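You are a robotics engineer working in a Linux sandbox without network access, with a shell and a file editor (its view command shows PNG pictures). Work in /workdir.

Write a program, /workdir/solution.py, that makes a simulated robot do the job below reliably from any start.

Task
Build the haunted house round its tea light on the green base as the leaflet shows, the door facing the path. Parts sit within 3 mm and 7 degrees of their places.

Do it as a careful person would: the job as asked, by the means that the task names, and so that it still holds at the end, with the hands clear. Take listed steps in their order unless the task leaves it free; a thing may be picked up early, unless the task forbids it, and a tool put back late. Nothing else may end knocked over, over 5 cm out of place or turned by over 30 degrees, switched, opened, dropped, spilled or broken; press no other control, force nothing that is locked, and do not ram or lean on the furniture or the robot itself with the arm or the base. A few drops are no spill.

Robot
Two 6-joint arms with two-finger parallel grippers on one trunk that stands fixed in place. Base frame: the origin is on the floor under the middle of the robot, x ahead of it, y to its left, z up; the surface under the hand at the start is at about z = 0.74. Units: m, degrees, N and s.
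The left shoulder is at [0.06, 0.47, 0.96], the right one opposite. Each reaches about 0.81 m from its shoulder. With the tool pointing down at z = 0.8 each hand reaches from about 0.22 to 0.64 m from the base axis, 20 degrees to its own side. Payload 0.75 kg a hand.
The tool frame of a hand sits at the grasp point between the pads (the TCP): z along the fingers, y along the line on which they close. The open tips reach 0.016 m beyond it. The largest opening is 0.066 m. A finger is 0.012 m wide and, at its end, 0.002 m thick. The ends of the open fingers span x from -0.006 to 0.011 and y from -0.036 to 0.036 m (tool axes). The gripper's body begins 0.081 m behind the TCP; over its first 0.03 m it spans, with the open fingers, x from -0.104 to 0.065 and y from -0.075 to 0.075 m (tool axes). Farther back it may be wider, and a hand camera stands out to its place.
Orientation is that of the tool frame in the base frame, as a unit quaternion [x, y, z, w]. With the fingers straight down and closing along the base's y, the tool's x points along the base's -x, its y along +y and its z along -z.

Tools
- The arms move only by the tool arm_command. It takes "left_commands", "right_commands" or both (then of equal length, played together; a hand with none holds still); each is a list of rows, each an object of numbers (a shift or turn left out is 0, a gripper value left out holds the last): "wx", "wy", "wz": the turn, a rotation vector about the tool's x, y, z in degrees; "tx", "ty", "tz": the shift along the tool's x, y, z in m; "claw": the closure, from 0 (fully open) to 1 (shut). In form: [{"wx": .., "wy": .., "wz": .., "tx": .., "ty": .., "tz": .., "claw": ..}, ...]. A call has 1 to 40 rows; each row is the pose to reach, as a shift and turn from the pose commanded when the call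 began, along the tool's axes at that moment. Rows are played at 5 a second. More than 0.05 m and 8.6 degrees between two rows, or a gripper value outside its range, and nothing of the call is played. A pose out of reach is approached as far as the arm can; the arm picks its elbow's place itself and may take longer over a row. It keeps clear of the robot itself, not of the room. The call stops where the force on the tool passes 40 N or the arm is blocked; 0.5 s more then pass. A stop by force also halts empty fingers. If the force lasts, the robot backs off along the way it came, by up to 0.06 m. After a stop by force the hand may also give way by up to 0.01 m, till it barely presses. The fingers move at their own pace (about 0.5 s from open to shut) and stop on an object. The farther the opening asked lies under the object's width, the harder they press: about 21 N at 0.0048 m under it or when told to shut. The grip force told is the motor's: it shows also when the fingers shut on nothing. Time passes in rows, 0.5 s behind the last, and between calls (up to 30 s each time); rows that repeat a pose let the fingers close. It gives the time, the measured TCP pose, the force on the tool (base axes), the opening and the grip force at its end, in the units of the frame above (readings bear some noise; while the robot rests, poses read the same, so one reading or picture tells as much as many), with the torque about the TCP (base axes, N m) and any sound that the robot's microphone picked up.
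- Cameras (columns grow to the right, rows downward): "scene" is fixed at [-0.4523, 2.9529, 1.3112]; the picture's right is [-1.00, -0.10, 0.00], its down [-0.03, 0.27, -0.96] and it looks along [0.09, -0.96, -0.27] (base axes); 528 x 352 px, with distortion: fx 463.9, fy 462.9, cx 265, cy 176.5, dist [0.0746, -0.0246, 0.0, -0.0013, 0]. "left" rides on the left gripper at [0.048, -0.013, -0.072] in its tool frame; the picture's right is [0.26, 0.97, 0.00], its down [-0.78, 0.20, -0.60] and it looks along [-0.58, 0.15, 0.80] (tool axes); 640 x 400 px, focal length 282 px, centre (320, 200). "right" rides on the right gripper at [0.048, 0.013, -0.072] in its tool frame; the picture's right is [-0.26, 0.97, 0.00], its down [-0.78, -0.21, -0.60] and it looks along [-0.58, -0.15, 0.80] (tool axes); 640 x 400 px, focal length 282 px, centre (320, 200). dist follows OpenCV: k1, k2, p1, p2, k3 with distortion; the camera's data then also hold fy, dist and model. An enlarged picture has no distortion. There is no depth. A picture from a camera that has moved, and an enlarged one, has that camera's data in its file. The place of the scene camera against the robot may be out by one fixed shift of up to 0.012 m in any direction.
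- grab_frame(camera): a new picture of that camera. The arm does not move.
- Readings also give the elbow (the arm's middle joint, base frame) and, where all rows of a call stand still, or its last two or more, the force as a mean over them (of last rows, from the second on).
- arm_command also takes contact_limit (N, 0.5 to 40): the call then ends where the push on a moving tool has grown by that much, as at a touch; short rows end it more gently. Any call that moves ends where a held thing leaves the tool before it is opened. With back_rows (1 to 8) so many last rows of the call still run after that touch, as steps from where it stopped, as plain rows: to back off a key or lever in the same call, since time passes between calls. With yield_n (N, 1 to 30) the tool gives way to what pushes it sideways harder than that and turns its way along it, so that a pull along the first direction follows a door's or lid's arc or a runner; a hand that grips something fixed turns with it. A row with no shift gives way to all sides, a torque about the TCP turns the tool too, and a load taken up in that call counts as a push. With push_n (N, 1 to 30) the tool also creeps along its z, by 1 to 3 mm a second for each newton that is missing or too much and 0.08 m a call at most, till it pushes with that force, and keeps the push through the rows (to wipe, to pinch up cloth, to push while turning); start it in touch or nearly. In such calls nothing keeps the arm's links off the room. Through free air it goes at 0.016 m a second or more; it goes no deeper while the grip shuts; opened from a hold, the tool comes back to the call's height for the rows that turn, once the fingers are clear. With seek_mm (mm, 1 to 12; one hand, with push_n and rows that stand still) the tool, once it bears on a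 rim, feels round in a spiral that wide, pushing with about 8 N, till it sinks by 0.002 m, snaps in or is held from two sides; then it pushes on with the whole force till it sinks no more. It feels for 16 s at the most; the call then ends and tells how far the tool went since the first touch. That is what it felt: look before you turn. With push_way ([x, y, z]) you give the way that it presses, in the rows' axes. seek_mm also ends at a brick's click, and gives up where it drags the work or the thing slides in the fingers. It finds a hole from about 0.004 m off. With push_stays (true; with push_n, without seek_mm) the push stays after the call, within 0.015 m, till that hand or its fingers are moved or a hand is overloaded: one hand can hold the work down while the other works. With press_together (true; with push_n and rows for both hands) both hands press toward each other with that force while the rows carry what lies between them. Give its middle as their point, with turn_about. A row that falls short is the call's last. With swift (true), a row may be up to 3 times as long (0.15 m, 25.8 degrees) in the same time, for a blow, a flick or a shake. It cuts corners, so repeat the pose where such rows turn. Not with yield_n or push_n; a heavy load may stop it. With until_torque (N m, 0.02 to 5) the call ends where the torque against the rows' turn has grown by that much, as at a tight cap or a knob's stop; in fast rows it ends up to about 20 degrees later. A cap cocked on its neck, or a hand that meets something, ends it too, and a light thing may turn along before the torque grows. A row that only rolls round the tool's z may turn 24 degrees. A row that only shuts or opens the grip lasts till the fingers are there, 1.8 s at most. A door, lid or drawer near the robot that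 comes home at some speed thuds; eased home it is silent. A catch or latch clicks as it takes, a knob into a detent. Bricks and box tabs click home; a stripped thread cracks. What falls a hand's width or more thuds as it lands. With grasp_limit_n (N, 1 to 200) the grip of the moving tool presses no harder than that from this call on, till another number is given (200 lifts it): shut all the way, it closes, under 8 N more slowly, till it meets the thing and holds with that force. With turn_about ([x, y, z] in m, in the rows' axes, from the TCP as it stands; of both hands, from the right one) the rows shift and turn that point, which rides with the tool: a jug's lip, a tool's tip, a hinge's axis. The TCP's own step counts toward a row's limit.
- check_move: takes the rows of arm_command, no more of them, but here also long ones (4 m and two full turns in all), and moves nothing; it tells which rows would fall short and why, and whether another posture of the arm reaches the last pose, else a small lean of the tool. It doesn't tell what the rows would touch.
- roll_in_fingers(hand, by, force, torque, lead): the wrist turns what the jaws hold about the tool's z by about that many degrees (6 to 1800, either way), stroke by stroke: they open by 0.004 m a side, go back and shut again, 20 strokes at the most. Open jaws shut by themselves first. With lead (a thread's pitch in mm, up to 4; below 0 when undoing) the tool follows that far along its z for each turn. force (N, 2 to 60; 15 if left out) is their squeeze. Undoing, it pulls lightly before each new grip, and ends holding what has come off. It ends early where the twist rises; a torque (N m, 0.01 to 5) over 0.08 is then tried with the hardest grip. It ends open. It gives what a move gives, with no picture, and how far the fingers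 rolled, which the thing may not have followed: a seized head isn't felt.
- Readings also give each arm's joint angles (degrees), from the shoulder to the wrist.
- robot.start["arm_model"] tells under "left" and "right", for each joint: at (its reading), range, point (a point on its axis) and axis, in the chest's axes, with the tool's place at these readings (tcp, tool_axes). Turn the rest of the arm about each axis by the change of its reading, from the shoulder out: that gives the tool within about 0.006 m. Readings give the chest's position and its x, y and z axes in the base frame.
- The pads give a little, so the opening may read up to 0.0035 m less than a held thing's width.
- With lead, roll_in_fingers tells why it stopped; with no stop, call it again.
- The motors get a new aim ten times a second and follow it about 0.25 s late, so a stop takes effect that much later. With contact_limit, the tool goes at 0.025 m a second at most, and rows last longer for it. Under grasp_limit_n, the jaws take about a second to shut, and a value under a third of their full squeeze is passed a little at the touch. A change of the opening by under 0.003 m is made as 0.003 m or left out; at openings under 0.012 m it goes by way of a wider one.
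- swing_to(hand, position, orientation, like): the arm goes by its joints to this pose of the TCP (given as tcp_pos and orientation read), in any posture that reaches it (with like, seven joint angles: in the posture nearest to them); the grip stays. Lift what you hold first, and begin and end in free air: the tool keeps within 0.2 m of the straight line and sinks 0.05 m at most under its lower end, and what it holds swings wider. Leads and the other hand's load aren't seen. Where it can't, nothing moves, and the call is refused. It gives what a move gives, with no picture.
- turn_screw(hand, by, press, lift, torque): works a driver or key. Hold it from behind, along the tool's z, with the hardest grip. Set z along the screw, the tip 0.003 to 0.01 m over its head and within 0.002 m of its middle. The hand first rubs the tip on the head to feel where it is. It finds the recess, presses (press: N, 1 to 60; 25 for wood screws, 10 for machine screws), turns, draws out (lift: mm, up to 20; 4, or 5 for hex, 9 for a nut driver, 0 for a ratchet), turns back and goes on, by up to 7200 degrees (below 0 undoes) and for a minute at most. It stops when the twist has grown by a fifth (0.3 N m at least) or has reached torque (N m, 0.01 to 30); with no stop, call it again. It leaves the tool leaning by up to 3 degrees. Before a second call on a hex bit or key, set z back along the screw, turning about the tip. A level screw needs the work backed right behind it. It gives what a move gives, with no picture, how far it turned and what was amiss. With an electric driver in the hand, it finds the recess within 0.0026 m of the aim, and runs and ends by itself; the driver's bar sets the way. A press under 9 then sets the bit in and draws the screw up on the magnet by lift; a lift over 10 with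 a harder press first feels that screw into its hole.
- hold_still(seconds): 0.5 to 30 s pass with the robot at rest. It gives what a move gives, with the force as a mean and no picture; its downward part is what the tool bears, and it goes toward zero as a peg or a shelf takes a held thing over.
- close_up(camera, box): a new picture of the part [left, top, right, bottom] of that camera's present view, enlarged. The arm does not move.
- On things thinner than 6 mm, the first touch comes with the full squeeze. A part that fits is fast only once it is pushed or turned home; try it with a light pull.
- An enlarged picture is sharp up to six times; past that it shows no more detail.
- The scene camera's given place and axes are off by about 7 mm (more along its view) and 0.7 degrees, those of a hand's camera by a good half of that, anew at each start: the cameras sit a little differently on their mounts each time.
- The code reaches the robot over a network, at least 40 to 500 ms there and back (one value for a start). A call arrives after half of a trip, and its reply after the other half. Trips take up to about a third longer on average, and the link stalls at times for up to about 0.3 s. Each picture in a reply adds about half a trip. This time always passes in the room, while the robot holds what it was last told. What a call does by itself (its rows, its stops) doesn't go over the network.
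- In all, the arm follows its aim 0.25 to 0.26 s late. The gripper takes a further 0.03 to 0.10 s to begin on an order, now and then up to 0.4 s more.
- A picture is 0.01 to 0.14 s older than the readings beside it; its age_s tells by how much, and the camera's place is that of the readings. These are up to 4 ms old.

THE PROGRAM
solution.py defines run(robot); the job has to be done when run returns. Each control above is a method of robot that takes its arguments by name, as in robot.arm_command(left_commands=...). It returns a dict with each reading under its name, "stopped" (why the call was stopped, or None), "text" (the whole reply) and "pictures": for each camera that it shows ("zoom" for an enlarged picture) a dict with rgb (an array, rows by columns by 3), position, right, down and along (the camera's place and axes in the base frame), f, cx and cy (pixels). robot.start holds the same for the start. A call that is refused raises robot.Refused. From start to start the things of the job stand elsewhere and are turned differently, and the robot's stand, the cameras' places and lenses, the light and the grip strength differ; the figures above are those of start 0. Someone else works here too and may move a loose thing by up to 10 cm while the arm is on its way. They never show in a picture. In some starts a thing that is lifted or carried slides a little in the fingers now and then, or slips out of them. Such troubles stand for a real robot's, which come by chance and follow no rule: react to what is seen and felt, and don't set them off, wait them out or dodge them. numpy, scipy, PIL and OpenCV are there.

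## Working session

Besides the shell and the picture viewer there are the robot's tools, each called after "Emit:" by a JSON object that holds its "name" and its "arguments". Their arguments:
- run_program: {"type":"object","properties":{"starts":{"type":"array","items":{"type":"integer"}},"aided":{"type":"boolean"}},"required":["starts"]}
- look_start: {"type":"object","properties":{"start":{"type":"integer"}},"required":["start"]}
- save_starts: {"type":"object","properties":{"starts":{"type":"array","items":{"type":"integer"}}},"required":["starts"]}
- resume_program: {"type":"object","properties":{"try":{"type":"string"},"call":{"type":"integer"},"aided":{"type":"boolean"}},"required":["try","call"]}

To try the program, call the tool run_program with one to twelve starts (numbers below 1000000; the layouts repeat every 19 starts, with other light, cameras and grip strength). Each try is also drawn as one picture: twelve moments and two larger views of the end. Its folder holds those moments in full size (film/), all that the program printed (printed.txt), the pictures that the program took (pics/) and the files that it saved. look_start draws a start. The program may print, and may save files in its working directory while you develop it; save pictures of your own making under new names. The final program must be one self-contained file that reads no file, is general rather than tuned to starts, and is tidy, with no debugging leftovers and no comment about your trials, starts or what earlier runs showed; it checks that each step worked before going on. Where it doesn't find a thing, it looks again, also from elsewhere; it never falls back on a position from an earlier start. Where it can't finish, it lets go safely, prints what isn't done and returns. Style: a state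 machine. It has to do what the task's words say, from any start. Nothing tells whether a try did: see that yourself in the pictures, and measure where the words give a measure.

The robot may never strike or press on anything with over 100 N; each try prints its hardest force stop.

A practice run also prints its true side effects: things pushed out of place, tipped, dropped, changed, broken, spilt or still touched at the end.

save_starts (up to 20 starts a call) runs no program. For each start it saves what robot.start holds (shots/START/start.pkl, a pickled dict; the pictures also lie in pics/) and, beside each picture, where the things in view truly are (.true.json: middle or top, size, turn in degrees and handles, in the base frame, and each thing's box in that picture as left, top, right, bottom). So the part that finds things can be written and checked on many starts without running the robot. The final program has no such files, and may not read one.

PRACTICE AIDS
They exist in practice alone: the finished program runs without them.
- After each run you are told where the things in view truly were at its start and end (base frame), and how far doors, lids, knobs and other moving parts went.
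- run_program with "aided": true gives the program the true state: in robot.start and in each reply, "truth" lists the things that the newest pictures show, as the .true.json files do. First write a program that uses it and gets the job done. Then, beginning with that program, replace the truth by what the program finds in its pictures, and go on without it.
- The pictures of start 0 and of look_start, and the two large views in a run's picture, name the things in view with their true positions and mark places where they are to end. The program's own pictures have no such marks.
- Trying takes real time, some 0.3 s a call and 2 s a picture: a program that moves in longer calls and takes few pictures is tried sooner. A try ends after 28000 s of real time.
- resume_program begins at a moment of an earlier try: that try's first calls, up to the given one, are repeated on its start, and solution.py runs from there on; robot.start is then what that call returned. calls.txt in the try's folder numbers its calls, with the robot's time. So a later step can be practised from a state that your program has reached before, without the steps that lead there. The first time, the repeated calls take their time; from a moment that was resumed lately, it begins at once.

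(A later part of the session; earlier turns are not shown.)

```bash
cd /workdir; wc -l src/*; ls runs | tail; ls tools
```

```text
   128 src/a_geo.py
   146 src/b_shape.py
     3 src/build.sh
   135 src/c_body.py
   208 src/d_kit.py
   299 src/e_vis.py
   229 src/f_arm.py
   175 src/g_room.py
   341 src/h_plan.py
   173 src/i_scout.py
   298 src/j_build.py
    37 src/x_survey.py
    64 src/z_record.py
  2236 total
017_start3
018_start9
019_start0
019_start1
019_start10
019_start14
019_start17
019_start4
020_start22
020_start25
cal19.pkl
lag2.py
lag3.py
lag4.py
lagv.py
rp.py
sim.py
t1.py
t2.py
t3.py
t4.py
t5.py
t6.py
t7.py
t8.py
t9.py
v19.pkl
v19top.pkl
```

```bash
cd /workdir/src; cat a_geo.py b_shape.py c_body.py
```

```text
"""Builds the haunted house on its green base with two arms and their hand cameras.

Things are found by fitting their edges in the pictures. The arms calibrate themselves on the
base, slide it to where both reach it, and then set in one part after another, in the order
of the leaflet. Lengths are in metres and angles in radians, but shapes are drawn in mm.
"""
import contextlib
import copy
import functools
import itertools

import cv2
import numpy as np
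from numpy.lib.stride_tricks import sliding_window_view
from scipy.linalg import block_diag
from scipy.spatial import ConvexHull, Delaunay
from scipy.spatial.distance import cdist
from scipy.spatial.transform import Rotation

MM = 0.001
DEG = np.pi / 180
TABLE = 0.74
UP = np.array([0.0, 0.0, 1.0])


# ---------------------------------------------------------------- frames

def rotation(axis, angle):
    R = np.zeros(np.shape(angle) + (3, 3))
    i, j = (axis + 1) % 3, (axis + 2) % 3
    R[..., axis, axis] = 1
    R[..., i, i] = R[..., j, j] = np.cos(angle)
    R[..., j, i], R[..., i, j] = np.sin(angle), -np.sin(angle)
    return R


def rx(angle):
    return rotation(0, angle)


def ry(angle):
    return rotation(1, angle)


def rz(angle):
    return rotation(2, angle)


def frame(R, p=(0, 0, 0)):
    T = np.zeros(np.broadcast_shapes(np.shape(R)[:-2], np.shape(p)[:-1]) + (4, 4))
    T[..., :3, :3], T[..., :3, 3], T[..., 3, 3] = R, p, 1
    return T


def shift(p):
    return frame(np.eye(3), p)


def raised(T, height):
    return shift(np.multiply.outer(height, UP)) @ T


def inv(T):
    R = np.swapaxes(T[..., :3, :3], -1, -2)
    return frame(R, -(R @ T[..., :3, 3:])[..., 0])


def apply(T, points):
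    """The points as the frame T carries them; many frames give as many sets of points."""
    origin = T[:3, 3] if T.ndim == 2 else T[..., None, :3, 3]
    return np.asarray(points) @ np.swapaxes(T[..., :3, :3], -1, -2) + origin


def twist(v):
    """The frame that is shifted by v[:3] and turned by the rotation vector v[3:]."""
    return frame(Rotation.from_rotvec(v[..., 3:]).as_matrix(), v[..., :3])


def untwist(T):
    return np.concatenate([T[..., :3, 3], Rotation.from_matrix(T[..., :3, :3]).as_rotvec()], -1)


def adjoint(T):
    """Turns a twist in T's own frame into one in the frame that T is given in."""
    R = T[:3, :3]
    return np.block([[R, np.cross(T[:3, 3], R.T).T], [np.zeros((3, 3)), R]])


def norm(v):
    return np.linalg.norm(v, axis=-1)


def unit(v):
    v = np.asarray(v, float)
    return v / np.maximum(norm(v), 1e-12)[..., None]


def yaw_of(T):
    return np.arctan2(T[..., 1, 0], T[..., 0, 0])


def lean_of(T):
    return np.arccos(np.clip(T[..., 2, 2], -1, 1))


def wrap(angle):
    return (angle + np.pi) % (2 * np.pi) - np.pi


def levelled(T):
    """The frame set flat on the table."""
    return frame(rz(yaw_of(T)), np.r_[T[:2, 3], TABLE])


def grid(*axes):
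    """All combinations of these values, one a row."""
    return np.stack(np.meshgrid(*axes, indexing='ij'), -1).reshape(-1, len(axes))


def spread(shifts, turns):
    """The covariance of a pose from its deviations along and about x, y, z in mm and degrees."""
    return np.diag(np.square(np.r_[np.ones(3) * shifts * MM, np.ones(3) * turns * DEG]))


def level_spread(pose, along, about, up=0.5, lean=0.2):
    """Such a covariance, in the pose's own frame, for deviations on the table."""
    R = adjoint(frame(pose[:3, :3].T))
    return R @ spread((along, along, up), (lean, lean, about)) @ R.T
from a_geo import *
#---
# ---------------------------------------------------------------- shapes

def rect(w, d, x=0.0, y=0.0, r=0.0):
    """The outline of a rectangle about (x, y), with corners rounded by r."""
    out = []
    for k, (sx, sy) in enumerate([(1, 1), (-1, 1), (-1, -1), (1, -1)]):
        for a in (k + np.linspace(0, 1, 5 if r else 1)) * np.pi / 2:
            out.append([x + sx * (w / 2 - r) + r * np.cos(a), y + sy * (d / 2 - r) + r * np.sin(a)])
    return np.array(out)


def circle(r, x=0.0, y=0.0, n=32):
    a = np.arange(n) * 2 * np.pi / n
    return np.c_[x + r * np.cos(a), y + r * np.sin(a)]


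def arch(w, bottom, top, x=0.0):
    bow = circle(w / 2, x, top - w / 2, 20)[:11]
    return np.vstack([[x + w / 2, bottom], bow, [x - w / 2, bottom]])


def mirrored(half):
    """An outline from its right half, listed from the bottom up."""
    half = np.array(half, float)
    return np.vstack([half, half[half[:, 0] > 0][::-1] * [-1, 1]])


def level(outline, z):
    return np.c_[outline, np.full(len(outline), float(z))]


def upright(outline, y):
    return np.c_[outline[:, 0], np.full(len(outline), float(y)), outline[:, 1]]


def area_normal(ring):
    return unit(np.cross(ring, np.roll(ring, -1, 0)).sum(0))


class Shape:
    """A body as edges to find in pictures and as convex lumps that hide and collide."""

    def __init__(self):
        self.edges = np.zeros((0, 4, 3))        # two ends and the normals of the two faces
        self.marked = np.zeros(0, bool)         # shows even where it is no outline
        self.lumps = []                         # corners of each
        self.planes, self.starts = np.zeros((0, 4)), []

    def add_edges(self, a, b, n1, n2, marked=None):
        rows = np.stack(np.broadcast_arrays(a * MM, b * MM, n1, n2), 1)
        if marked is None:
            marked = (rows[:, 2] * rows[:, 3]).sum(1) < np.cos(35 * DEG)
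        self.edges = np.concatenate([self.edges, rows])
        self.marked = np.r_[self.marked, np.broadcast_to(marked, len(rows))]

    def add_lumps(self, lumps, planes, starts):
        self.starts += [len(self.planes) + k for k in starts]
        self.planes = np.vstack([self.planes, planes])
        self.lumps += lumps
        self.corners = np.vstack(self.lumps)
        self.low, self.high = self.corners.min(0), self.corners.max(0)
        self.middle = (self.low + self.high) / 2
        self.radius = norm(self.corners - self.middle).max()
        return self

    def lump(self, *rings):
        points = np.vstack(rings) * MM
        hull = ConvexHull(points)
        box = np.r_[np.c_[np.eye(3), -points.max(0)], np.c_[-np.eye(3), points.min(0)]]
        planes = np.unique(np.r_[hull.equations, box].round(6), axis=0)
        return self.add_lumps([points[hull.vertices]], planes, [0])

    def loft(self, *rings, ends=(True, True), marked=None, convex=True):
        """The body through these outlines, which follow each other along their normal."""
        rings = np.array(rings)
        if area_normal(rings[0]) @ (rings[-1].mean(0) - rings[0].mean(0)) < 0:
            rings = rings[:, ::-1]
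        ahead = np.roll(rings, -1, 1)
        sides = unit(np.cross(ahead[:-1] - rings[1:], ahead[1:] - rings[:-1]))
        faces = [-area_normal(rings[0])] + list(sides) + [area_normal(rings[-1])]
        for k in range(len(rings)):
            if (k > 0 or ends[0]) and (k < len(rings) - 1 or ends[1]):
                self.add_edges(rings[k], ahead[k], faces[k], faces[k + 1], marked)
        for k, side in enumerate(sides):
            self.add_edges(rings[k], rings[k + 1], side, np.roll(side, 1, 0), marked)
        return self.lump(*rings) if convex else self

    def cutout(self, outline, thickness):
        """A flat figure that stands in the x-z plane."""
        front, back = upright(outline, -thickness / 2), upright(outline, thickness / 2)
        self.loft(front, back, convex=False)
        for corners in Delaunay(outline).simplices:
            middle = tuple(outline[corners].mean(0))
            if cv2.pointPolygonTest(outline.astype(np.float32), middle, True) > 0.05:
                self.lump(front[corners], back[corners])
        return self

    def mark(self, ring, normal=UP, closed=True):
        """An outline on a face: paint, or the rim of a socket."""
        a, b = (ring, np.roll(ring, -1, 0)) if closed else (ring[:-1], ring[1:])
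        self.add_edges(a, b, normal, normal, True)
        return self

    def mark_faces(self, outline, y, turn=0.0, closed=True):
        """The same outline on the front and on the back."""
        for k in (-1, 1):
            self.mark(upright(outline, k * y) @ rz(turn).T, k * rz(turn)[:, 1], closed)
        return self

    def join(self, other, pose):
        """Takes in another shape that stands at this pose."""
        edges = other.edges @ pose[:3, :3].T
        edges[:, :2] += pose[:3, 3]
        self.edges, self.marked = np.r_[self.edges, edges], np.r_[self.marked, other.marked]
        return self.add_lumps([apply(pose, c) for c in other.lumps], other.planes @ inv(pose), other.starts)

    def clearance(self, points, enough=0.06):
        """About how far these points lie outside the body, exactly only up to `enough`."""
        gap = np.maximum(self.low - points, points - self.high).max(-1)
        near = gap < enough
        if near.any():
            each = points[near] @ self.planes[:, :3].T + self.planes[:, 3]
            gap[near] = np.maximum.reduceat(each, self.starts, 1).min(1)
        return gap

    def hides(self, eye, points, margin):
        """Which points lie behind the body, grown by margin, as seen from eye."""
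        rays = points - eye
        nearest = np.clip(rays @ (self.middle - eye) / (rays * rays).sum(1), 0, 1)
        hidden = norm(eye + nearest[:, None] * rays - self.middle) < self.radius + 2 * abs(margin)
        if hidden.any():
            rate = rays[hidden] @ self.planes[:, :3].T
            rate[np.abs(rate) < 1e-12] = 1e-12
            t = (margin - self.planes[:, :3] @ eye - self.planes[:, 3]) / rate
            enter = np.maximum.reduceat(np.where(rate < 0, t, 0.0), self.starts, 1)
            leave = np.minimum.reduceat(np.where(rate > 0, t, 1.0), self.starts, 1)
            hidden[hidden] = (np.maximum(enter, 0) < np.minimum(leave, 1)).any(1)
        return hidden

    def filling(self, step):
        """Points of a grid of about that step which lie in the body."""
        counts = np.ceil((self.high - self.low) / step).astype(int)
        points = grid(*[np.linspace(a, b, 2 * n + 1)[1::2] for a, b, n in zip(self.low, self.high, counts)])
        return points[self.clearance(points) < 0]
from b_shape import *
#---
# ---------------------------------------------------------------- the robot's geometry

SIDES = ('left', 'right')
OUTWARD = {'left': 1, 'right': -1}
SHOULDER = {side: np.array([0.06, 0.47 * OUTWARD[side], 0.96]) for side in SIDES}
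UPPER, UPPER_BEND, FORE, HAND = 0.3059, 11.22 * DEG, 0.3, 0.2
MOUNT = {'left': twist(np.r_[0.0483, -0.0129, -0.07245, np.radians([-31.16, -23.97, 72.44])]),
         'right': twist(np.r_[0.0483, 0.0129, -0.07245, np.radians([-25.67, -33.42, 100.85])])}
FOCAL = 282.0
DOWN = np.diag([-1.0, 1.0, -1.0])
WIDEST = 0.066
PAD = np.array([0.003, 0.0, 0.008])             # where the fingers hold, in the tool's frame
FINGER = np.array([[16.4, -2, 8.5, 1], [-20, -14, 15.6, 17.6], [-45, -26, 26, 25], [-75, -26, 26, 25]])
JOINT_RANGE = np.radians([[-130, -90, 32, -168, 12, -168], [130, 69.8, 151, 168, 120, 168]])
JOINT_EASE = np.radians([10, 8, 26, 10, 22, 10])


def ease(q):
    """How well an arm works in these postures: 1 at best, below 0 where it doesn't."""
    return np.minimum((np.minimum(q - JOINT_RANGE[0], JOINT_RANGE[1] - q) / JOINT_EASE).min(-1), 1)


def motion(at, points, axes):
    """The twists, in the frame `at`, of unit turns about these axes: one column each."""
    R = at[:3, :3]
    return np.c_[np.cross(axes, at[:3, 3] - points) @ R, axes @ R].T


class Chain:
    """An arm's geometry, with the errors of its joints' zeros, its camera's mount and its shoulder."""

    def __init__(self, side, errors=np.zeros(18)):
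        self.zeros = errors[:6]
        self.mount = twist(errors[6:12]) @ MOUNT[side]
        self.root = shift(SHOULDER[side]) @ twist(errors[12:])

    def links(self, q):
        """The tool's frame, and for each joint a point on its axis and the axis' direction."""
        q = np.moveaxis(q + self.zeros, -1, 0)
        turned = self.root[:3, :3] @ rz(q[0])
        fore = turned @ ry(q[1] + q[2])
        rolled = fore @ rz(q[3])
        R = rolled @ ry(q[4]) @ rz(q[5])
        elbow = self.root[:3, 3] + (turned @ ry(q[1] + UPPER_BEND))[..., 2] * UPPER
        wrist = elbow + fore[..., 2] * FORE
        shoulder = np.broadcast_to(self.root[:3, 3], wrist.shape)
        axes = [turned[..., 2], turned[..., 1], turned[..., 1], fore[..., 2], rolled[..., 1], R[..., 2]]
        return (frame(R, wrist + HAND * R[..., 2]),
                np.stack([shoulder, shoulder, elbow, wrist, wrist, wrist], -2), np.stack(axes, -2))

    def tool(self, q):
        return self.links(q)[0]

    def joints(self, T):
        """Joint angles for tool frames, elbow up; the arm is stretched out where it can't reach."""
        T = inv(self.root) @ T
        w = T[..., :3, 3] - HAND * T[..., :3, 2]
        bend = np.arccos(np.clip(((w * w).sum(-1) - UPPER ** 2 - FORE ** 2) / (2 * UPPER * FORE), -1, 1))
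        turn = np.arctan2(w[..., 1], w[..., 0])
        lift = np.arctan2(norm(w[..., :2]), w[..., 2]) - np.arctan2(FORE * np.sin(bend), UPPER + FORE * np.cos(bend))
        M = ry(-lift - bend) @ rz(-turn) @ T[..., :3, :3]
        return np.stack([turn, lift - UPPER_BEND, bend + UPPER_BEND, np.arctan2(M[..., 1, 2], M[..., 0, 2]),
                         lean_of(M), np.arctan2(M[..., 2, 1], -M[..., 2, 0])], -1) - self.zeros

    def sharpen(self, q, T):
        """Joint angles near q that give the tool frame T, which is read more finely than they are."""
        tool, points, axes = self.links(q)
        scale = np.r_[1, 1, 1, [0.1] * 3]
        J = motion(tool, points, axes) * scale[:, None]
        return q + np.linalg.solve(J.T @ J + 1e-5 * np.eye(6), J.T @ (untwist(inv(tool) @ T) * scale))

    def body(self, q, balls):
        """Where a hand's balls and those of its forearm are in these postures, and their radii."""
        tool, points, axes = self.links(q)
        back = np.arange(1, 5)[:, None] * 0.06
        fore = points[..., None, 3, :] - back * axes[..., None, 3, :]
        return np.concatenate([apply(tool, balls[:, :3]), fore], -2), np.r_[balls[:, 3], [0.045] * len(back)]

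    def looking(self, eye, point, roll=0.0):
        """The postures in which the camera at `eye` has the point in the part of its view that
        the fingers leave free."""
        ahead = unit(point - eye)
        left = unit(np.cross(UP, ahead))
        R = np.stack([left, np.cross(ahead, left), ahead], -1) @ rz(roll) @ rx(-17 * DEG)
        return self.joints(frame(R, eye) @ inv(self.mount))

    def lookouts(self, point, distances, heights):
        """Postures with ease that look at the point from these distances and heights (degrees)."""
        sideways = np.radians(np.arange(-90, 91, 22.5))
        far, high, bearing, roll = grid(distances, np.radians(heights), sideways, sideways[::2]).T
        home = self.root[:3, 3] - point
        eyes = point + far[:, None] * (rz(np.arctan2(home[1], home[0]) + bearing) @ ry(-high))[..., 0]
        postures = self.looking(eyes, point, roll)
        return postures[ease(postures) > 0.3]


def above(tools, height):
    """The tool frames, each raised as far as needed to keep its fingertips at this height."""
    tips = apply(tools, np.array([[x, 0, FINGER[0, 0]] for x in FINGER[0, 1:3]]) * MM)
    return raised(tools, np.maximum(height - tips[..., 2].min(-1), 0))


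@functools.lru_cache
def finger_shape(opening):
    """The fingers as they hide things from the cameras."""
    shape = Shape()
    for k in (-1, 1):
        rings = [level(rect(b - a, t, (a + b) / 2, k * (opening / MM + t) / 2), z) for z, a, b, t in FINGER]
        shape.lump(*rings[:2]).lump(*rings[1:])
    return shape


def arm_shape(opening, elbow):
    """A hand and its forearm, in the tool's frame."""
    shape = Shape().join(finger_shape(opening), np.eye(4))
    for outline, front, back in ((rect(50, 156), -72, -120), (rect(182, 66, -17), -68, -128), (rect(90, 90), -120, -240)):
        shape.lump(level(outline, front), level(outline, back))
    cube = grid(*[(-35, 35)] * 3)
    return shape.lump(cube - UP * HAND / MM, cube + elbow / MM)


@functools.lru_cache
def hand_balls(opening):
    """Balls (x, y, z, radius) in the tool's frame that cover a hand with its two cameras."""
    balls = [(0, y, -96, 24) for y in np.linspace(-55, 55, 6)]
    balls += [(x, y, -101, 26) for x in (-35, -60, -82) for y in (-10, 10)]
    balls += [(56, -14, -84, 19), (56, 14, -84, 19), (30, 0, -96, 22), *[(0, 0, z, 42) for z in (-130, -165, -200)]]
    for z in (16.4, 11, 5, -2, -10, -19, -29, -40, -52, -66):
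        a, b, t = (np.interp(-z, -FINGER[:, 0], FINGER[:, k]) for k in (1, 2, 3))
        r = min(t / 2, 6)
        for x, y in grid(np.linspace(a + r / 2, b - r / 2, 3), np.unique([r, t - r])):
            balls += [(x, k * (opening / MM / 2 + y), min(z, 16.4 - r), r) for k in (-1, 1)]
    return np.array(balls) * MM
```

```bash
cd /workdir/src; cat d_kit.py f_arm.py
```

```text
from c_body import *
#---
# ---------------------------------------------------------------- the kit

def spot(x=0.0, y=0.0, z=0.0, turn=0.0):
    """A frame given in mm and degrees about z."""
    return frame(rz(turn * DEG), np.array([x, y, z]) * MM)


def pinch(width, x=0.0, y=0.0, z=0.0, turn=0.0, cost=0.0, most=130, roll=0.0):
    """A place to hold a thing: the pads meet there along y, turned about z and rolled about x,
    and the hand may come in up to `most` degrees from straight above."""
    frames = [spot(x, y, z, turn) @ frame(rx(roll * DEG) @ ry(a * DEG) @ DOWN @ rz(flip)) @ shift(-PAD)
              for a in range(-most, most + 1, 10) for flip in (0, np.pi)]
    return [(T, width * MM, cost) for T in frames]


def resting_poses(shape, turns):
    """The ways in which the shape lies firmly on a table, over the origin; upright comes first."""
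    centre, downs = shape.filling(shape.radius / 12).mean(0), [-UP]
    for plane in ConvexHull(shape.corners).equations:
        down, depth = plane[:3], -plane[:3] @ centre - plane[3]
        flat = (shape.corners - centre) @ laid(down).T
        support = cv2.convexHull(flat[flat[:, 2] < 0.4 * MM - depth, :2].astype(np.float32))
        if (cv2.pointPolygonTest(support, (0, 0), True) > 0.09 * depth + 0.5 * MM
                and (turns[:, :3, :3] @ down @ np.transpose(downs)).max() < np.cos(12 * DEG)):
            downs.append(down)
    poses = [frame(laid(down)) @ shift(-shape.middle) for down in downs]
    return [raised(T, -apply(T, shape.corners)[:, 2].min()) for T in poses]


def laid(down):
    """A rotation that turns this direction down."""
    return ry(np.arccos(np.clip(-down[2], -1, 1))) @ rz(-np.arctan2(down[1], down[0]) * (abs(down[2]) < 0.999))


class Kind:
    """What all things of one kind share. Each stands on the origin of its frame, front to -y."""

    def __init__(self, name, shape, colours, turns=1, pinches=(), entry=10):
        self.name, self.shape, self.colours = name, shape, colours
        self.turns = frame(rz(np.arange(turns) * 2 * np.pi / turns))     # leave it the same
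        self.entry = entry * MM                 # how far it goes into its seat
        grips = sum(pinches, [])
        self.grips, self.widths, self.costs = (np.array([g[k] for g in grips]) for k in range(3))
        self.rests = resting_poses(shape, self.turns) if grips else [np.eye(4)]
        inner = shape.filling(10 * MM)
        outer = np.unique(np.r_[shape.corners, shape.edges[:, :2].mean(1)].round(3), axis=0)
        outer = outer[np.unique(np.floor(outer / (5 * MM)), axis=0, return_index=True)[1]]
        self.balls = np.r_[np.c_[inner, np.full(len(inner), 4 * MM)], np.c_[outer, np.full(len(outer), MM)]]


def peg(w, d, top):
    return [level(rect(w - 2.2, d - 2.2), 0), level(rect(w, d), 2.5), level(rect(w, d), top)]


def plate(w, d, r):
    return Shape().loft(level(rect(w, d, r=r), 0), level(rect(w, d, r=r), 14))


def base_kind():
    shape = plate(190, 150, 12)
    for x, y in grid((-36, 36), (-16, 56)):
        shape.mark(level(rect(17, 17, x, y), 14))
    shape.mark(level(circle(22.5, 0, 20), 18)).mark(level(circle(19.3, 0, 20), 18))
    shape.lump(level(circle(22.5, 0, 20, 16), 13), level(circle(22.5, 0, 20, 16), 18))
    for x, y in ((0, -30), (3, -45), (-2, -60)):
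        shape.mark(level(rect(22, 11, x, y, 3), 14.4))
    shape.mark(level(rect(19, 9, -66, -50), 14)).mark(level(rect(27, 9, 62, -50), 14))
    webs = [(55, 0, y, 90, 0) for y in (-16, 56)] + [(55, x, 20, 0, 0) for x in (-36, 36)]
    webs += [(50.5, x, y, 90, 0.2) for x, y in grid((-69.75, 69.75), (-16, 56))]
    webs += [(10.5, x, 69.75, 0, 0.25) for x in (-36, 36)] + [(20.5, x, -64.75, 0, 0.4) for x in (-66, 62)]
    kind = Kind('base', shape, ['green'], 1, [pinch(w, x, y, 8, turn, cost, 40) for w, x, y, turn, cost in webs])
    kind.grips, kind.rests = above(kind.grips @ shift(-6 * MM * UP), 8.5 * MM), kind.rests[:1]
    return kind


def leaflet_kind():
    sheet = Shape().loft(upright(rect(420, 297, 0, 148.5), 0), upright(rect(420, 297, 0, 148.5), 1))
    prints = [[(-194.5, 214.5), (-163.5, 239), (-107, 217), (-135, 191)], rect(88, 67.5, 150, 43, 5)]
    for outline in prints + [rect(400, 259.5, 0, 136), rect(200, 259.5, 0, 136), rect(400, 87, 0, 136.5)]:
        sheet.mark(upright(np.array(outline), 0), np.array([0.0, -1, 0]))
    return Kind('leaflet', Shape().join(sheet, frame(rx(-28.5 * DEG), (0, 0, 5 * MM))), ['green', 'cream'])


def post_rack_kind():
    shape = plate(170, 150, 5)
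    for x in (10, 55):
        shape.mark(level(rect(13, 13, x, -58), 14))
    return Kind('post holder', shape, ['grey'])


def light_kind():
    shape = Shape()
    shape.loft(*[level(circle(r), z) for r, z in ((17.5, 0), (18.5, 1), (18.5, 16), (17.5, 17))], marked=False)
    flame = ((2.3, 17), (4.3, 22.3), (3.7, 27.9), (0.6, 36))
    shape.loft(*[level(circle(r, n=12), z) for r, z in flame], marked=False)
    pinches = [pinch(37, z=15.5, turn=a, most=60) for a in range(0, 180, 30)]
    return Kind('tea light', shape, ['cream', 'orange'], 12, pinches, 4)


def post_kind():
    shape = Shape().loft(*peg(16, 16, 10), ends=(True, False))
    for w, x, y in [(8, 0, 0)] + [(5.1, x, y) for x, y in grid((-5.45, 5.45), (-5.45, 5.45))]:
        rings = [level(rect(w - less, w - less, x, y), z) for less, z in ((0, 10), (0, 74.1), (2.4, 76))]
        shape.loft(*rings, ends=(False, True))
    pinches = [pinch(16, z=z, turn=a, cost=cost) for a in (0, 90) for z, cost in ((62, 0), (68, 0.05), (45, 0.2))]
    return Kind('post', shape, ['dark'], 4, pinches)


def wall_pinches():
    return [pinch(5, z=55), pinch(5, z=60, cost=0.1), pinch(63, z=42, turn=90, cost=1)]


def wall_kind():
    shape = Shape().loft(level(rect(63, 5), 0), level(rect(63, 5), 64))
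    for x in (-12, 12):
        shape.mark_faces(arch(19, 16, 50, x), 2.7)
    return Kind('window wall', shape, ['purple', 'orange'], 2, wall_pinches(), 66)


def door_kind():
    doorway = arch(24, 0, 42.2)
    shape = Shape().cutout(np.vstack([doorway, [[-31.5, 0], [-31.5, 64], [31.5, 64], [31.5, 0]]]), 5)
    shape.mark_faces(arch(28, 0, 44.2), 2.7, closed=False)
    return Kind('door wall', shape, ['purple', 'orange'], 2, wall_pinches(), 66)


def storey_kind():
    skirt, box = rect(100, 100), rect(58, 44)
    shape = Shape().loft(level(skirt, 0), level(skirt, 9), level(box, 19))
    shape.loft(level(box, 19), level(box, 53.7), level(rect(55, 41), 56), ends=(False, True))
    for x in (-16, 0, 16):
        shape.mark_faces(arch(9, 26, 44, x), 22.2)
    shape.mark_faces(arch(9, 26, 44), 29.2, 90 * DEG).mark(level(rect(89.5, 89.5), 0), -UP)
    pinches = [pinch(44, z=44), pinch(58, z=44, turn=90, cost=0.25)]
    return Kind('upper storey', shape, ['purple', 'dark', 'orange'], 2, pinches, 6)


def roof_kind():
    eaves, ridge = rect(78, 56), rect(78, 20)
    shape = Shape().loft(level(eaves, 0), level(eaves, 9), level(ridge, 26))
    shape.loft(level(ridge, 26), level(ridge, 36), ends=(False, True))
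    for w, d, x in ((13, 13, -26), (15, 9, 0), (13, 13, 26)):
        shape.mark(level(rect(w, d, x), 36))
    shape.mark(level(rect(59, 45), 0), -UP)
    pinches = [pinch(20, z=34), pinch(56, z=11, cost=0.3)]
    return Kind('roof', shape, ['dark', 'grey'], 2, pinches, 6)


def chimney_kind():
    shape = Shape().loft(*peg(12, 12, 22), ends=(True, False))
    shape.loft(level(rect(15, 15), 22), level(rect(15, 15), 31.7)).mark(level(rect(9.6, 9.6), 32))
    pinches = [pinch(w, z=27, turn=a + b, cost=cost) for w, a, cost in ((15, 0, 0), (21, 45, 0.5)) for b in (0, 90)]
    pinches += [pinch(32, z=16, turn=a, cost=0.5, most=30, roll=90) for a in range(0, 360, 90)]
    return Kind('chimney', shape, ['red'], 4, pinches)


def bat_kind():
    wing = [(4.5, 11), (4.5, 42), (5, 44), (9, 42.6), (13, 48.4), (19, 47.4), (21, 53.4), (26, 58.2),
            (13, 62), (4.9, 54.3), (4.5, 62), (0, 57.3)]
    shape = Shape().loft(*peg(14, 8, 11)).cutout(mirrored(wing), 8)
    for x in (-2.2, 2.2):
        shape.mark_faces(circle(1.3, x, 53.4, 8), 4.2)
    pinches = [pinch(8, z=50), pinch(9, z=32, turn=90, cost=0.4)]
    return Kind('bat', shape, ['dark'], 1, pinches)


def tree_kind():
    outline = [(9, 11), (4.5, 37), (15.8, 46.6), (15.8, 48.4), (21.8, 57.9), (21.4, 59.7), (18.7, 59.6),
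               (12.6, 50), (2.9, 42.7), (5.3, 66), (4.8, 67.8), (1.5, 67.9), (0.8, 65.5), (-1.8, 42.4),
               (-10.1, 50.6), (-11.3, 63.7), (-14.4, 63.4), (-14, 52.5), (-22.2, 54.2), (-22.4, 51.4),
               (-16.4, 49.2), (-4.5, 37), (-9, 11)]
    shape = Shape().loft(*peg(18, 8, 11), ends=(True, False)).cutout(np.array(outline), 8)
    pinches = [pinch(8, z=40), pinch(8, 2, 0, 56, cost=0.1), pinch(8, -14, 0, 54, cost=0.2),
               pinch(8, 15, 0, 52, cost=0.3), pinch(11.5, z=30, turn=90, cost=0.6)]
    return Kind('tree', shape, ['brown'], 1, pinches)


def stone_kind():
    shape = Shape().loft(*peg(26, 8, 3), ends=(True, False)).cutout(arch(26, 2.5, 44), 8)
    cross = [(1.3, 19.6), (1.3, 31.6), (6.5, 31.6), (6.5, 34.4), (1.3, 34.4), (1.3, 38.5)]
    shape.mark_faces(mirrored(cross), 4.1)
    pinches = [pinch(8, z=35), pinch(8, z=40, cost=0.1), pinch(26, z=31, turn=90, cost=0.2)]
    return Kind('gravestone', shape, ['grey'], 1, pinches)


BASE, LEAFLET = base_kind(), leaflet_kind()
POST_RACK, WALL_RACK = post_rack_kind(), Kind('wall holder', plate(82, 130, 5), ['grey'])
LIGHT, POST, WALL, DOOR = light_kind(), post_kind(), wall_kind(), door_kind()
STOREY, ROOF, CHIMNEY = storey_kind(), roof_kind(), chimney_kind()
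BAT, TREE, STONE = bat_kind(), tree_kind(), stone_kind()

PLATES = BASE, POST_RACK, WALL_RACK
RACKED = {POST_RACK: [(POST, spot(x, 58, 4)) for x in (-66, -22, 22, 66)]
          + [(TREE, spot(-45, 0, 4)), (BAT, spot(40, 0, 4)), (STONE, spot(-55, -58, 4))],
          WALL_RACK: [(DOOR, spot(0, -48, 4))] + [(WALL, spot(0, y, 4)) for y in (-16, 16, 48)]}

# The leaflet's steps: each part, what it rests on, and where.
STEPS = [[(LIGHT, BASE, spot(0, 20, 14))],
         [(POST, BASE, spot(x, y, 4)) for x, y in grid((-36, 36), (-16, 56))],
         [(WALL, BASE, spot(x, y, 14, a)) for x, y, a in ((-36, 20, 90), (0, 56, 0), (36, 20, 90))],
         [(DOOR, BASE, spot(0, -16, 14))],
         [(STOREY, BASE, spot(0, 20, 74))],
         [(ROOF, STOREY, spot(0, 0, 50))],
         [(CHIMNEY, ROOF, spot(x, 0, 26)) for x in (-26, 26)],
         [(BAT, ROOF, spot(0, 0, 26))],
         [(TREE, BASE, spot(-66, -50, 4)), (STONE, BASE, spot(62, -50, 4))]]
from e_vis import *
#---
# ---------------------------------------------------------------- calibration

class Calibration:
    """The errors of both arms, found from views of the base."""

    DOUBT = np.r_[np.radians([0.6, 0.6, 0.6, 1.2, 1.2, 3.5]), np.tile(np.repeat([3 * MM, 0.4 * DEG], 3), 2)]
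    OWN = {'left': np.arange(18), 'right': np.arange(18, 36)}

    def __init__(self):
        self.forget()

    def forget(self):
        self.views = []                         # (side, joints, base as seen, covariance)
        self.adopt(np.zeros(36), None, None)

    def adopt(self, errors, base, cov):
        self.errors, self.base, self.cov = errors, base, cov
        self.chains = {side: Chain(side, errors[self.OWN[side]]) for side in SIDES}

    def rates(self, side, q, seen):
        """The base's pose by one view, its derivatives by the unknowns, and which these are."""
        chain = self.chains[side]
        tool, points, axes = chain.links(q)
        pose = tool @ chain.mount @ seen
        J = np.c_[motion(pose, points, axes), adjoint(inv(pose) @ tool), adjoint(inv(pose) @ chain.root)]
        return pose, np.c_[J, -np.eye(6)[:, [0, 1, 5]]], np.r_[self.OWN[side], 36:39]

    def add(self, picture, fit):
        """Takes in a view of the base, unless it disagrees with the others."""
        before = self.errors, self.base, self.cov
        if not self.views:
            self.base = levelled(fit.pose)
        self.views.append((picture.side, picture.q, picture.inward @ fit.pose, fit.cov + picture.jitter(fit.pose)))
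        agrees = self.solve() < 30
        if not agrees:
            self.views.pop()
            self.adopt(*before)
        return agrees

    def solve(self):
        """Fits all views together and returns the misfit of the last."""
        prior = np.r_[np.tile(self.DOUBT, 2) ** -2.0, 1, 1, 1]
        for _ in range(4):
            H, g = np.diag(prior), prior * np.r_[self.errors, 0, 0, 0]
            for side, q, seen, cov in self.views:
                pose, J, used = self.rates(side, q, seen)
                e, W = untwist(inv(self.base) @ pose), np.linalg.inv(cov)
                H[np.ix_(used, used)] += J.T @ W @ J
                g[used] += J.T @ W @ e
            step = -np.linalg.solve(H, g)
            self.adopt(self.errors + step[:36], self.base @ frame(rz(step[38]), (*step[36:38], 0)), np.linalg.inv(H))
        return e @ W @ e

    def worth(self, side, q):
        """How much a view of the base from this posture would tell."""
        chain = self.chains[side]
        _, J, used = self.rates(side, q, inv(chain.tool(q) @ chain.mount) @ self.base)
        return np.linalg.slogdet(J @ self.cov[np.ix_(used, used)] @ J.T + spread(0.3, 0.07))[1]


# ---------------------------------------------------------------- an arm

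class Trouble(Exception):
    """A move ended early or can't be made."""


class Arm:
    """One arm. Its frames are true ones, but `aim`, the commanded one, is as the robot reckons."""

    # How far each joint stays beyond its aim while its angle rises and while it falls.
    LAG = np.radians([[-0.16, 0.35, -0.05, -0.12, -0.2, -0.15], [0.16, 2.2, 0.6, 0.12, 0.26, 0.15]])
    READ = [0, 1, 3, 4, 5, 6]
    berth = 0.03                                # room to be left round it

    def __init__(self, robot, side, calibration):
        self.robot, self.side, self.calibration, self.plain = robot, side, calibration, Chain(side)
        self.signs = np.array([-1, 1, 1, -1, 1, -1]) if side == 'left' else np.ones(6)
        self.note(robot.start)
        self.aim, self.lag = self.plain.tool(self.q), self.LAG
        self.skew = robot.start['pictures'][side]['position'] - (self.aim @ self.plain.mount)[:3, 3]
        self.opening, self.load, self.white = self.width, None, np.float32([185, 175, 165])

    def note(self, reply):
        side = self.side
        read = frame(Rotation.from_quat(reply[side + '_orientation']).as_matrix(), reply[side + '_tcp_pos'])
        self.q = self.plain.sharpen(np.radians(reply[side + '_joint angles'])[self.READ] * self.signs, read)
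        self.width = reply[side + '_width']

    @property
    def chain(self):
        return self.calibration.chains[self.side]

    @property
    def pose(self):
        return self.chain.tool(self.q)

    @property
    def shape(self):
        return self.shape_at(self.q)

    def shape_at(self, q):
        tool, points, _ = self.chain.links(q)
        return arm_shape(self.opening, apply(inv(tool), points[2]))

    def balls(self):
        """Balls round the hand and what it holds, in the tool's frame."""
        if not self.load:
            return np.unique(np.r_[hand_balls(self.opening), hand_balls(WIDEST)], axis=0)
        held = self.load.kind.balls
        return np.r_[hand_balls(self.opening), np.c_[apply(self.load.place, held[:, :3]), held[:, 3]]]

    def swing(self, posture):
        """Goes by the joints, which also makes the commanded pose a known one."""
        q, like = posture - self.LAG.mean(0), np.zeros(7)
        self.aim, self.lag = self.plain.tool(q), self.LAG
        like[self.READ] = np.degrees(q) * self.signs
        self.note(self.robot.swing_to(hand=self.side, position=self.aim[:3, 3].tolist(), like=like.tolist(),
                                      orientation=Rotation.from_matrix(self.aim[:3, :3]).as_quat().tolist()))

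    def play(self, aims, opening=None):
        """Commands these poses in turn; an opening of 0 grips, and leaves the fingers as they stop."""
        for first in range(0, len(aims), 40):
            part = aims[first:first + 40]
            values = (untwist(inv(self.aim) @ part) / np.r_[1, 1, 1, DEG, DEG, DEG]).round(7).tolist()
            rows = [dict(zip(('tx', 'ty', 'tz', 'wx', 'wy', 'wz'), v)) for v in values]
            if opening is not None:
                rows = [dict(row, claw=float(np.clip(1 - opening / WIDEST, 0, 1))) for row in rows]
            reply = self.robot.arm_command(**{self.side + '_commands': rows})
            self.note(reply)
            self.aim = part[-1]
            if opening is not None:
                self.opening = opening or self.width + MM
            if reply['stopped'] or np.abs(self.q - self.plain.joints(self.aim)).max() > 8 * DEG:
                self.swing(self.q)
                raise Trouble(reply['stopped'] or 'the arm fell short')
            if self.load and not self.holds():
                raise Trouble(f'the {self.load.kind.name} has slipped out')

    def holds(self):
        return self.width > max(1.5 * MM, 0.5 * self.opening - MM)

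    def grip(self, opening):
        self.play(self.aim[None], opening)

    def relax(self):
        """Aims where the arm is, so that it presses on nothing."""
        self.play(self.plain.tool(np.linspace(self.plain.joints(self.aim), self.q - self.lag.mean(0), 3)[1:]))

    def travel(self, route, pace=0.04, opening=None):
        """Goes through these postures, straight in the joints, aiming off by their lag."""
        corners, q = [self.plain.joints(self.aim)], self.q
        for goal in route:
            lag = np.where(np.abs(goal - q) < 0.1 * DEG, np.clip(q - corners[-1], *self.LAG), np.where(goal > q, *self.LAG))
            corners += [q - lag, goal - lag]
            q = goal
        dense = np.concatenate([np.linspace(a, b, 30) for a, b in zip(corners, corners[1:])])
        frames = self.plain.tool(dense)
        moves = untwist(inv(frames[:-1]) @ frames[1:])
        gone = np.r_[0, np.cumsum(np.maximum(norm(moves[:, :3]) / pace, norm(moves[:, 3:]) / (3.3 * pace)) + 1e-9)]
        rows = np.arange(1, np.ceil(gone[-1]) + 3)
        speed = np.minimum(np.minimum(rows, rows[::-1]), 3)
        at = np.r_[np.cumsum(speed) / speed.sum(), 1] * gone[-1]
        self.lag = self.LAG
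        self.play(self.plain.tool(np.array([np.interp(at, gone, joint) for joint in dense.T]).T), opening)

    def shift_for(self, tip, goal):
        """The shift of the aim that brings a point of the tool to the goal, for all the joints' slack."""
        direct = goal - apply(self.pose, tip)
        aimed = self.plain.joints(shift(direct) @ self.aim)
        tool, points, axes = self.plain.links(aimed)
        per_shift = np.linalg.solve(motion(shift(tool[:3, 3]), points, axes), np.eye(6)[:, :3])
        near = np.clip(self.q, *(aimed + self.lag))
        tool, points, axes = self.chain.links(near)
        at, best = apply(tool, tip), np.zeros(3)
        for span in (1, 0.25, 0.06):
            more = best + span * MM * grid(*[np.linspace(-a, a, 13) for a in (12, 6, 27)]) @ rz(aimed[0]).T
            q = aimed + more @ per_shift.T
            miss = at + (np.clip(self.q, q + self.lag[0], q + self.lag[1]) - near) @ np.cross(axes, at - points) - goal
            best = more[(miss ** 2 @ [1, 1, 0.15] + more ** 2 @ [0.0015, 0.0015, 0.0007]).argmin()]
        return direct + best

    def push(self, way, rows):
        """Shifts the aim without turning it, which is the arm's quietest way to move."""
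        self.play(shift(np.linspace(0, way, rows + 1)[1:]) @ self.aim)

    def slide(self, tip, goal):
        """Brings a point of the tool to the goal, learns the joints' lag on the way, and tells the miss."""
        way, before = self.shift_for(tip, goal), self.q
        self.push(way, int(max(norm(goal - apply(self.pose, tip)) / (5 * MM), norm(way) / 0.04)) + 1)
        lag = self.q - self.plain.joints(self.aim)
        moved = np.outer([1, -1], self.q - before) > 0.07 * DEG
        low, high = np.where(moved, self.lag + 0.6 * (lag - self.lag), self.lag)
        self.lag = np.array([np.minimum(low, lag), np.maximum(high, lag)])
        return apply(self.pose, tip) - goal

    def home_in(self, tip, goal, within):
        """Comes down to the goal in ever smaller steps, till the point is that close over it."""
        for height in np.array([12, 6, 3, 1, 0, 0, 0, 0, 0, 0]) * MM:
            if height < max(apply(self.pose, tip)[2] - goal[2] - MM, 4 * MM):
                miss = self.slide(tip, goal + height * UP) + height * UP
                if norm(miss[:2]) < within and -1.2 * MM < miss[2] < 4 * within:
                    break
        return norm(miss[:2])

    def view(self, q=None):
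        return View(self.chain.tool(self.q if q is None else q), self.chain.mount, finger_shape(self.opening))

    def picture(self, points=None, border=0.0):
        """A new picture, enlarged to these points with a border round them."""
        zoom, view = 1, self.view()
        if points is not None:
            uv = view.project(points)
            pad = border * view.scale(points.mean(0))
            low, high = np.clip([uv.min(0) - pad, uv.max(0) + pad], 0, view.size)
            zoom = min((view.size / np.maximum(high - low, 1)).min(), 5)
        if zoom < 1.2:
            data = self.robot.grab_frame(camera=self.side)['pictures'][self.side]
        else:
            half = view.size / zoom / 2
            middle = np.clip((low + high) / 2, half, view.size - half)
            box = np.r_[middle - half, middle + half].round().astype(int).tolist()
            data = self.robot.close_up(camera=self.side, box=box)['pictures']['zoom']
        u, _, vt = np.linalg.svd(np.c_[data['right'], data['down'], data['along']])
        q = self.plain.sharpen(self.q, frame(u @ vt, data['position'] - self.skew) @ inv(self.plain.mount))
        picture = Picture(data, self.side, q, self.chain.tool(q), self.chain.mount, view.fingers, self.white)
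        self.white = picture.white
        return picture
```

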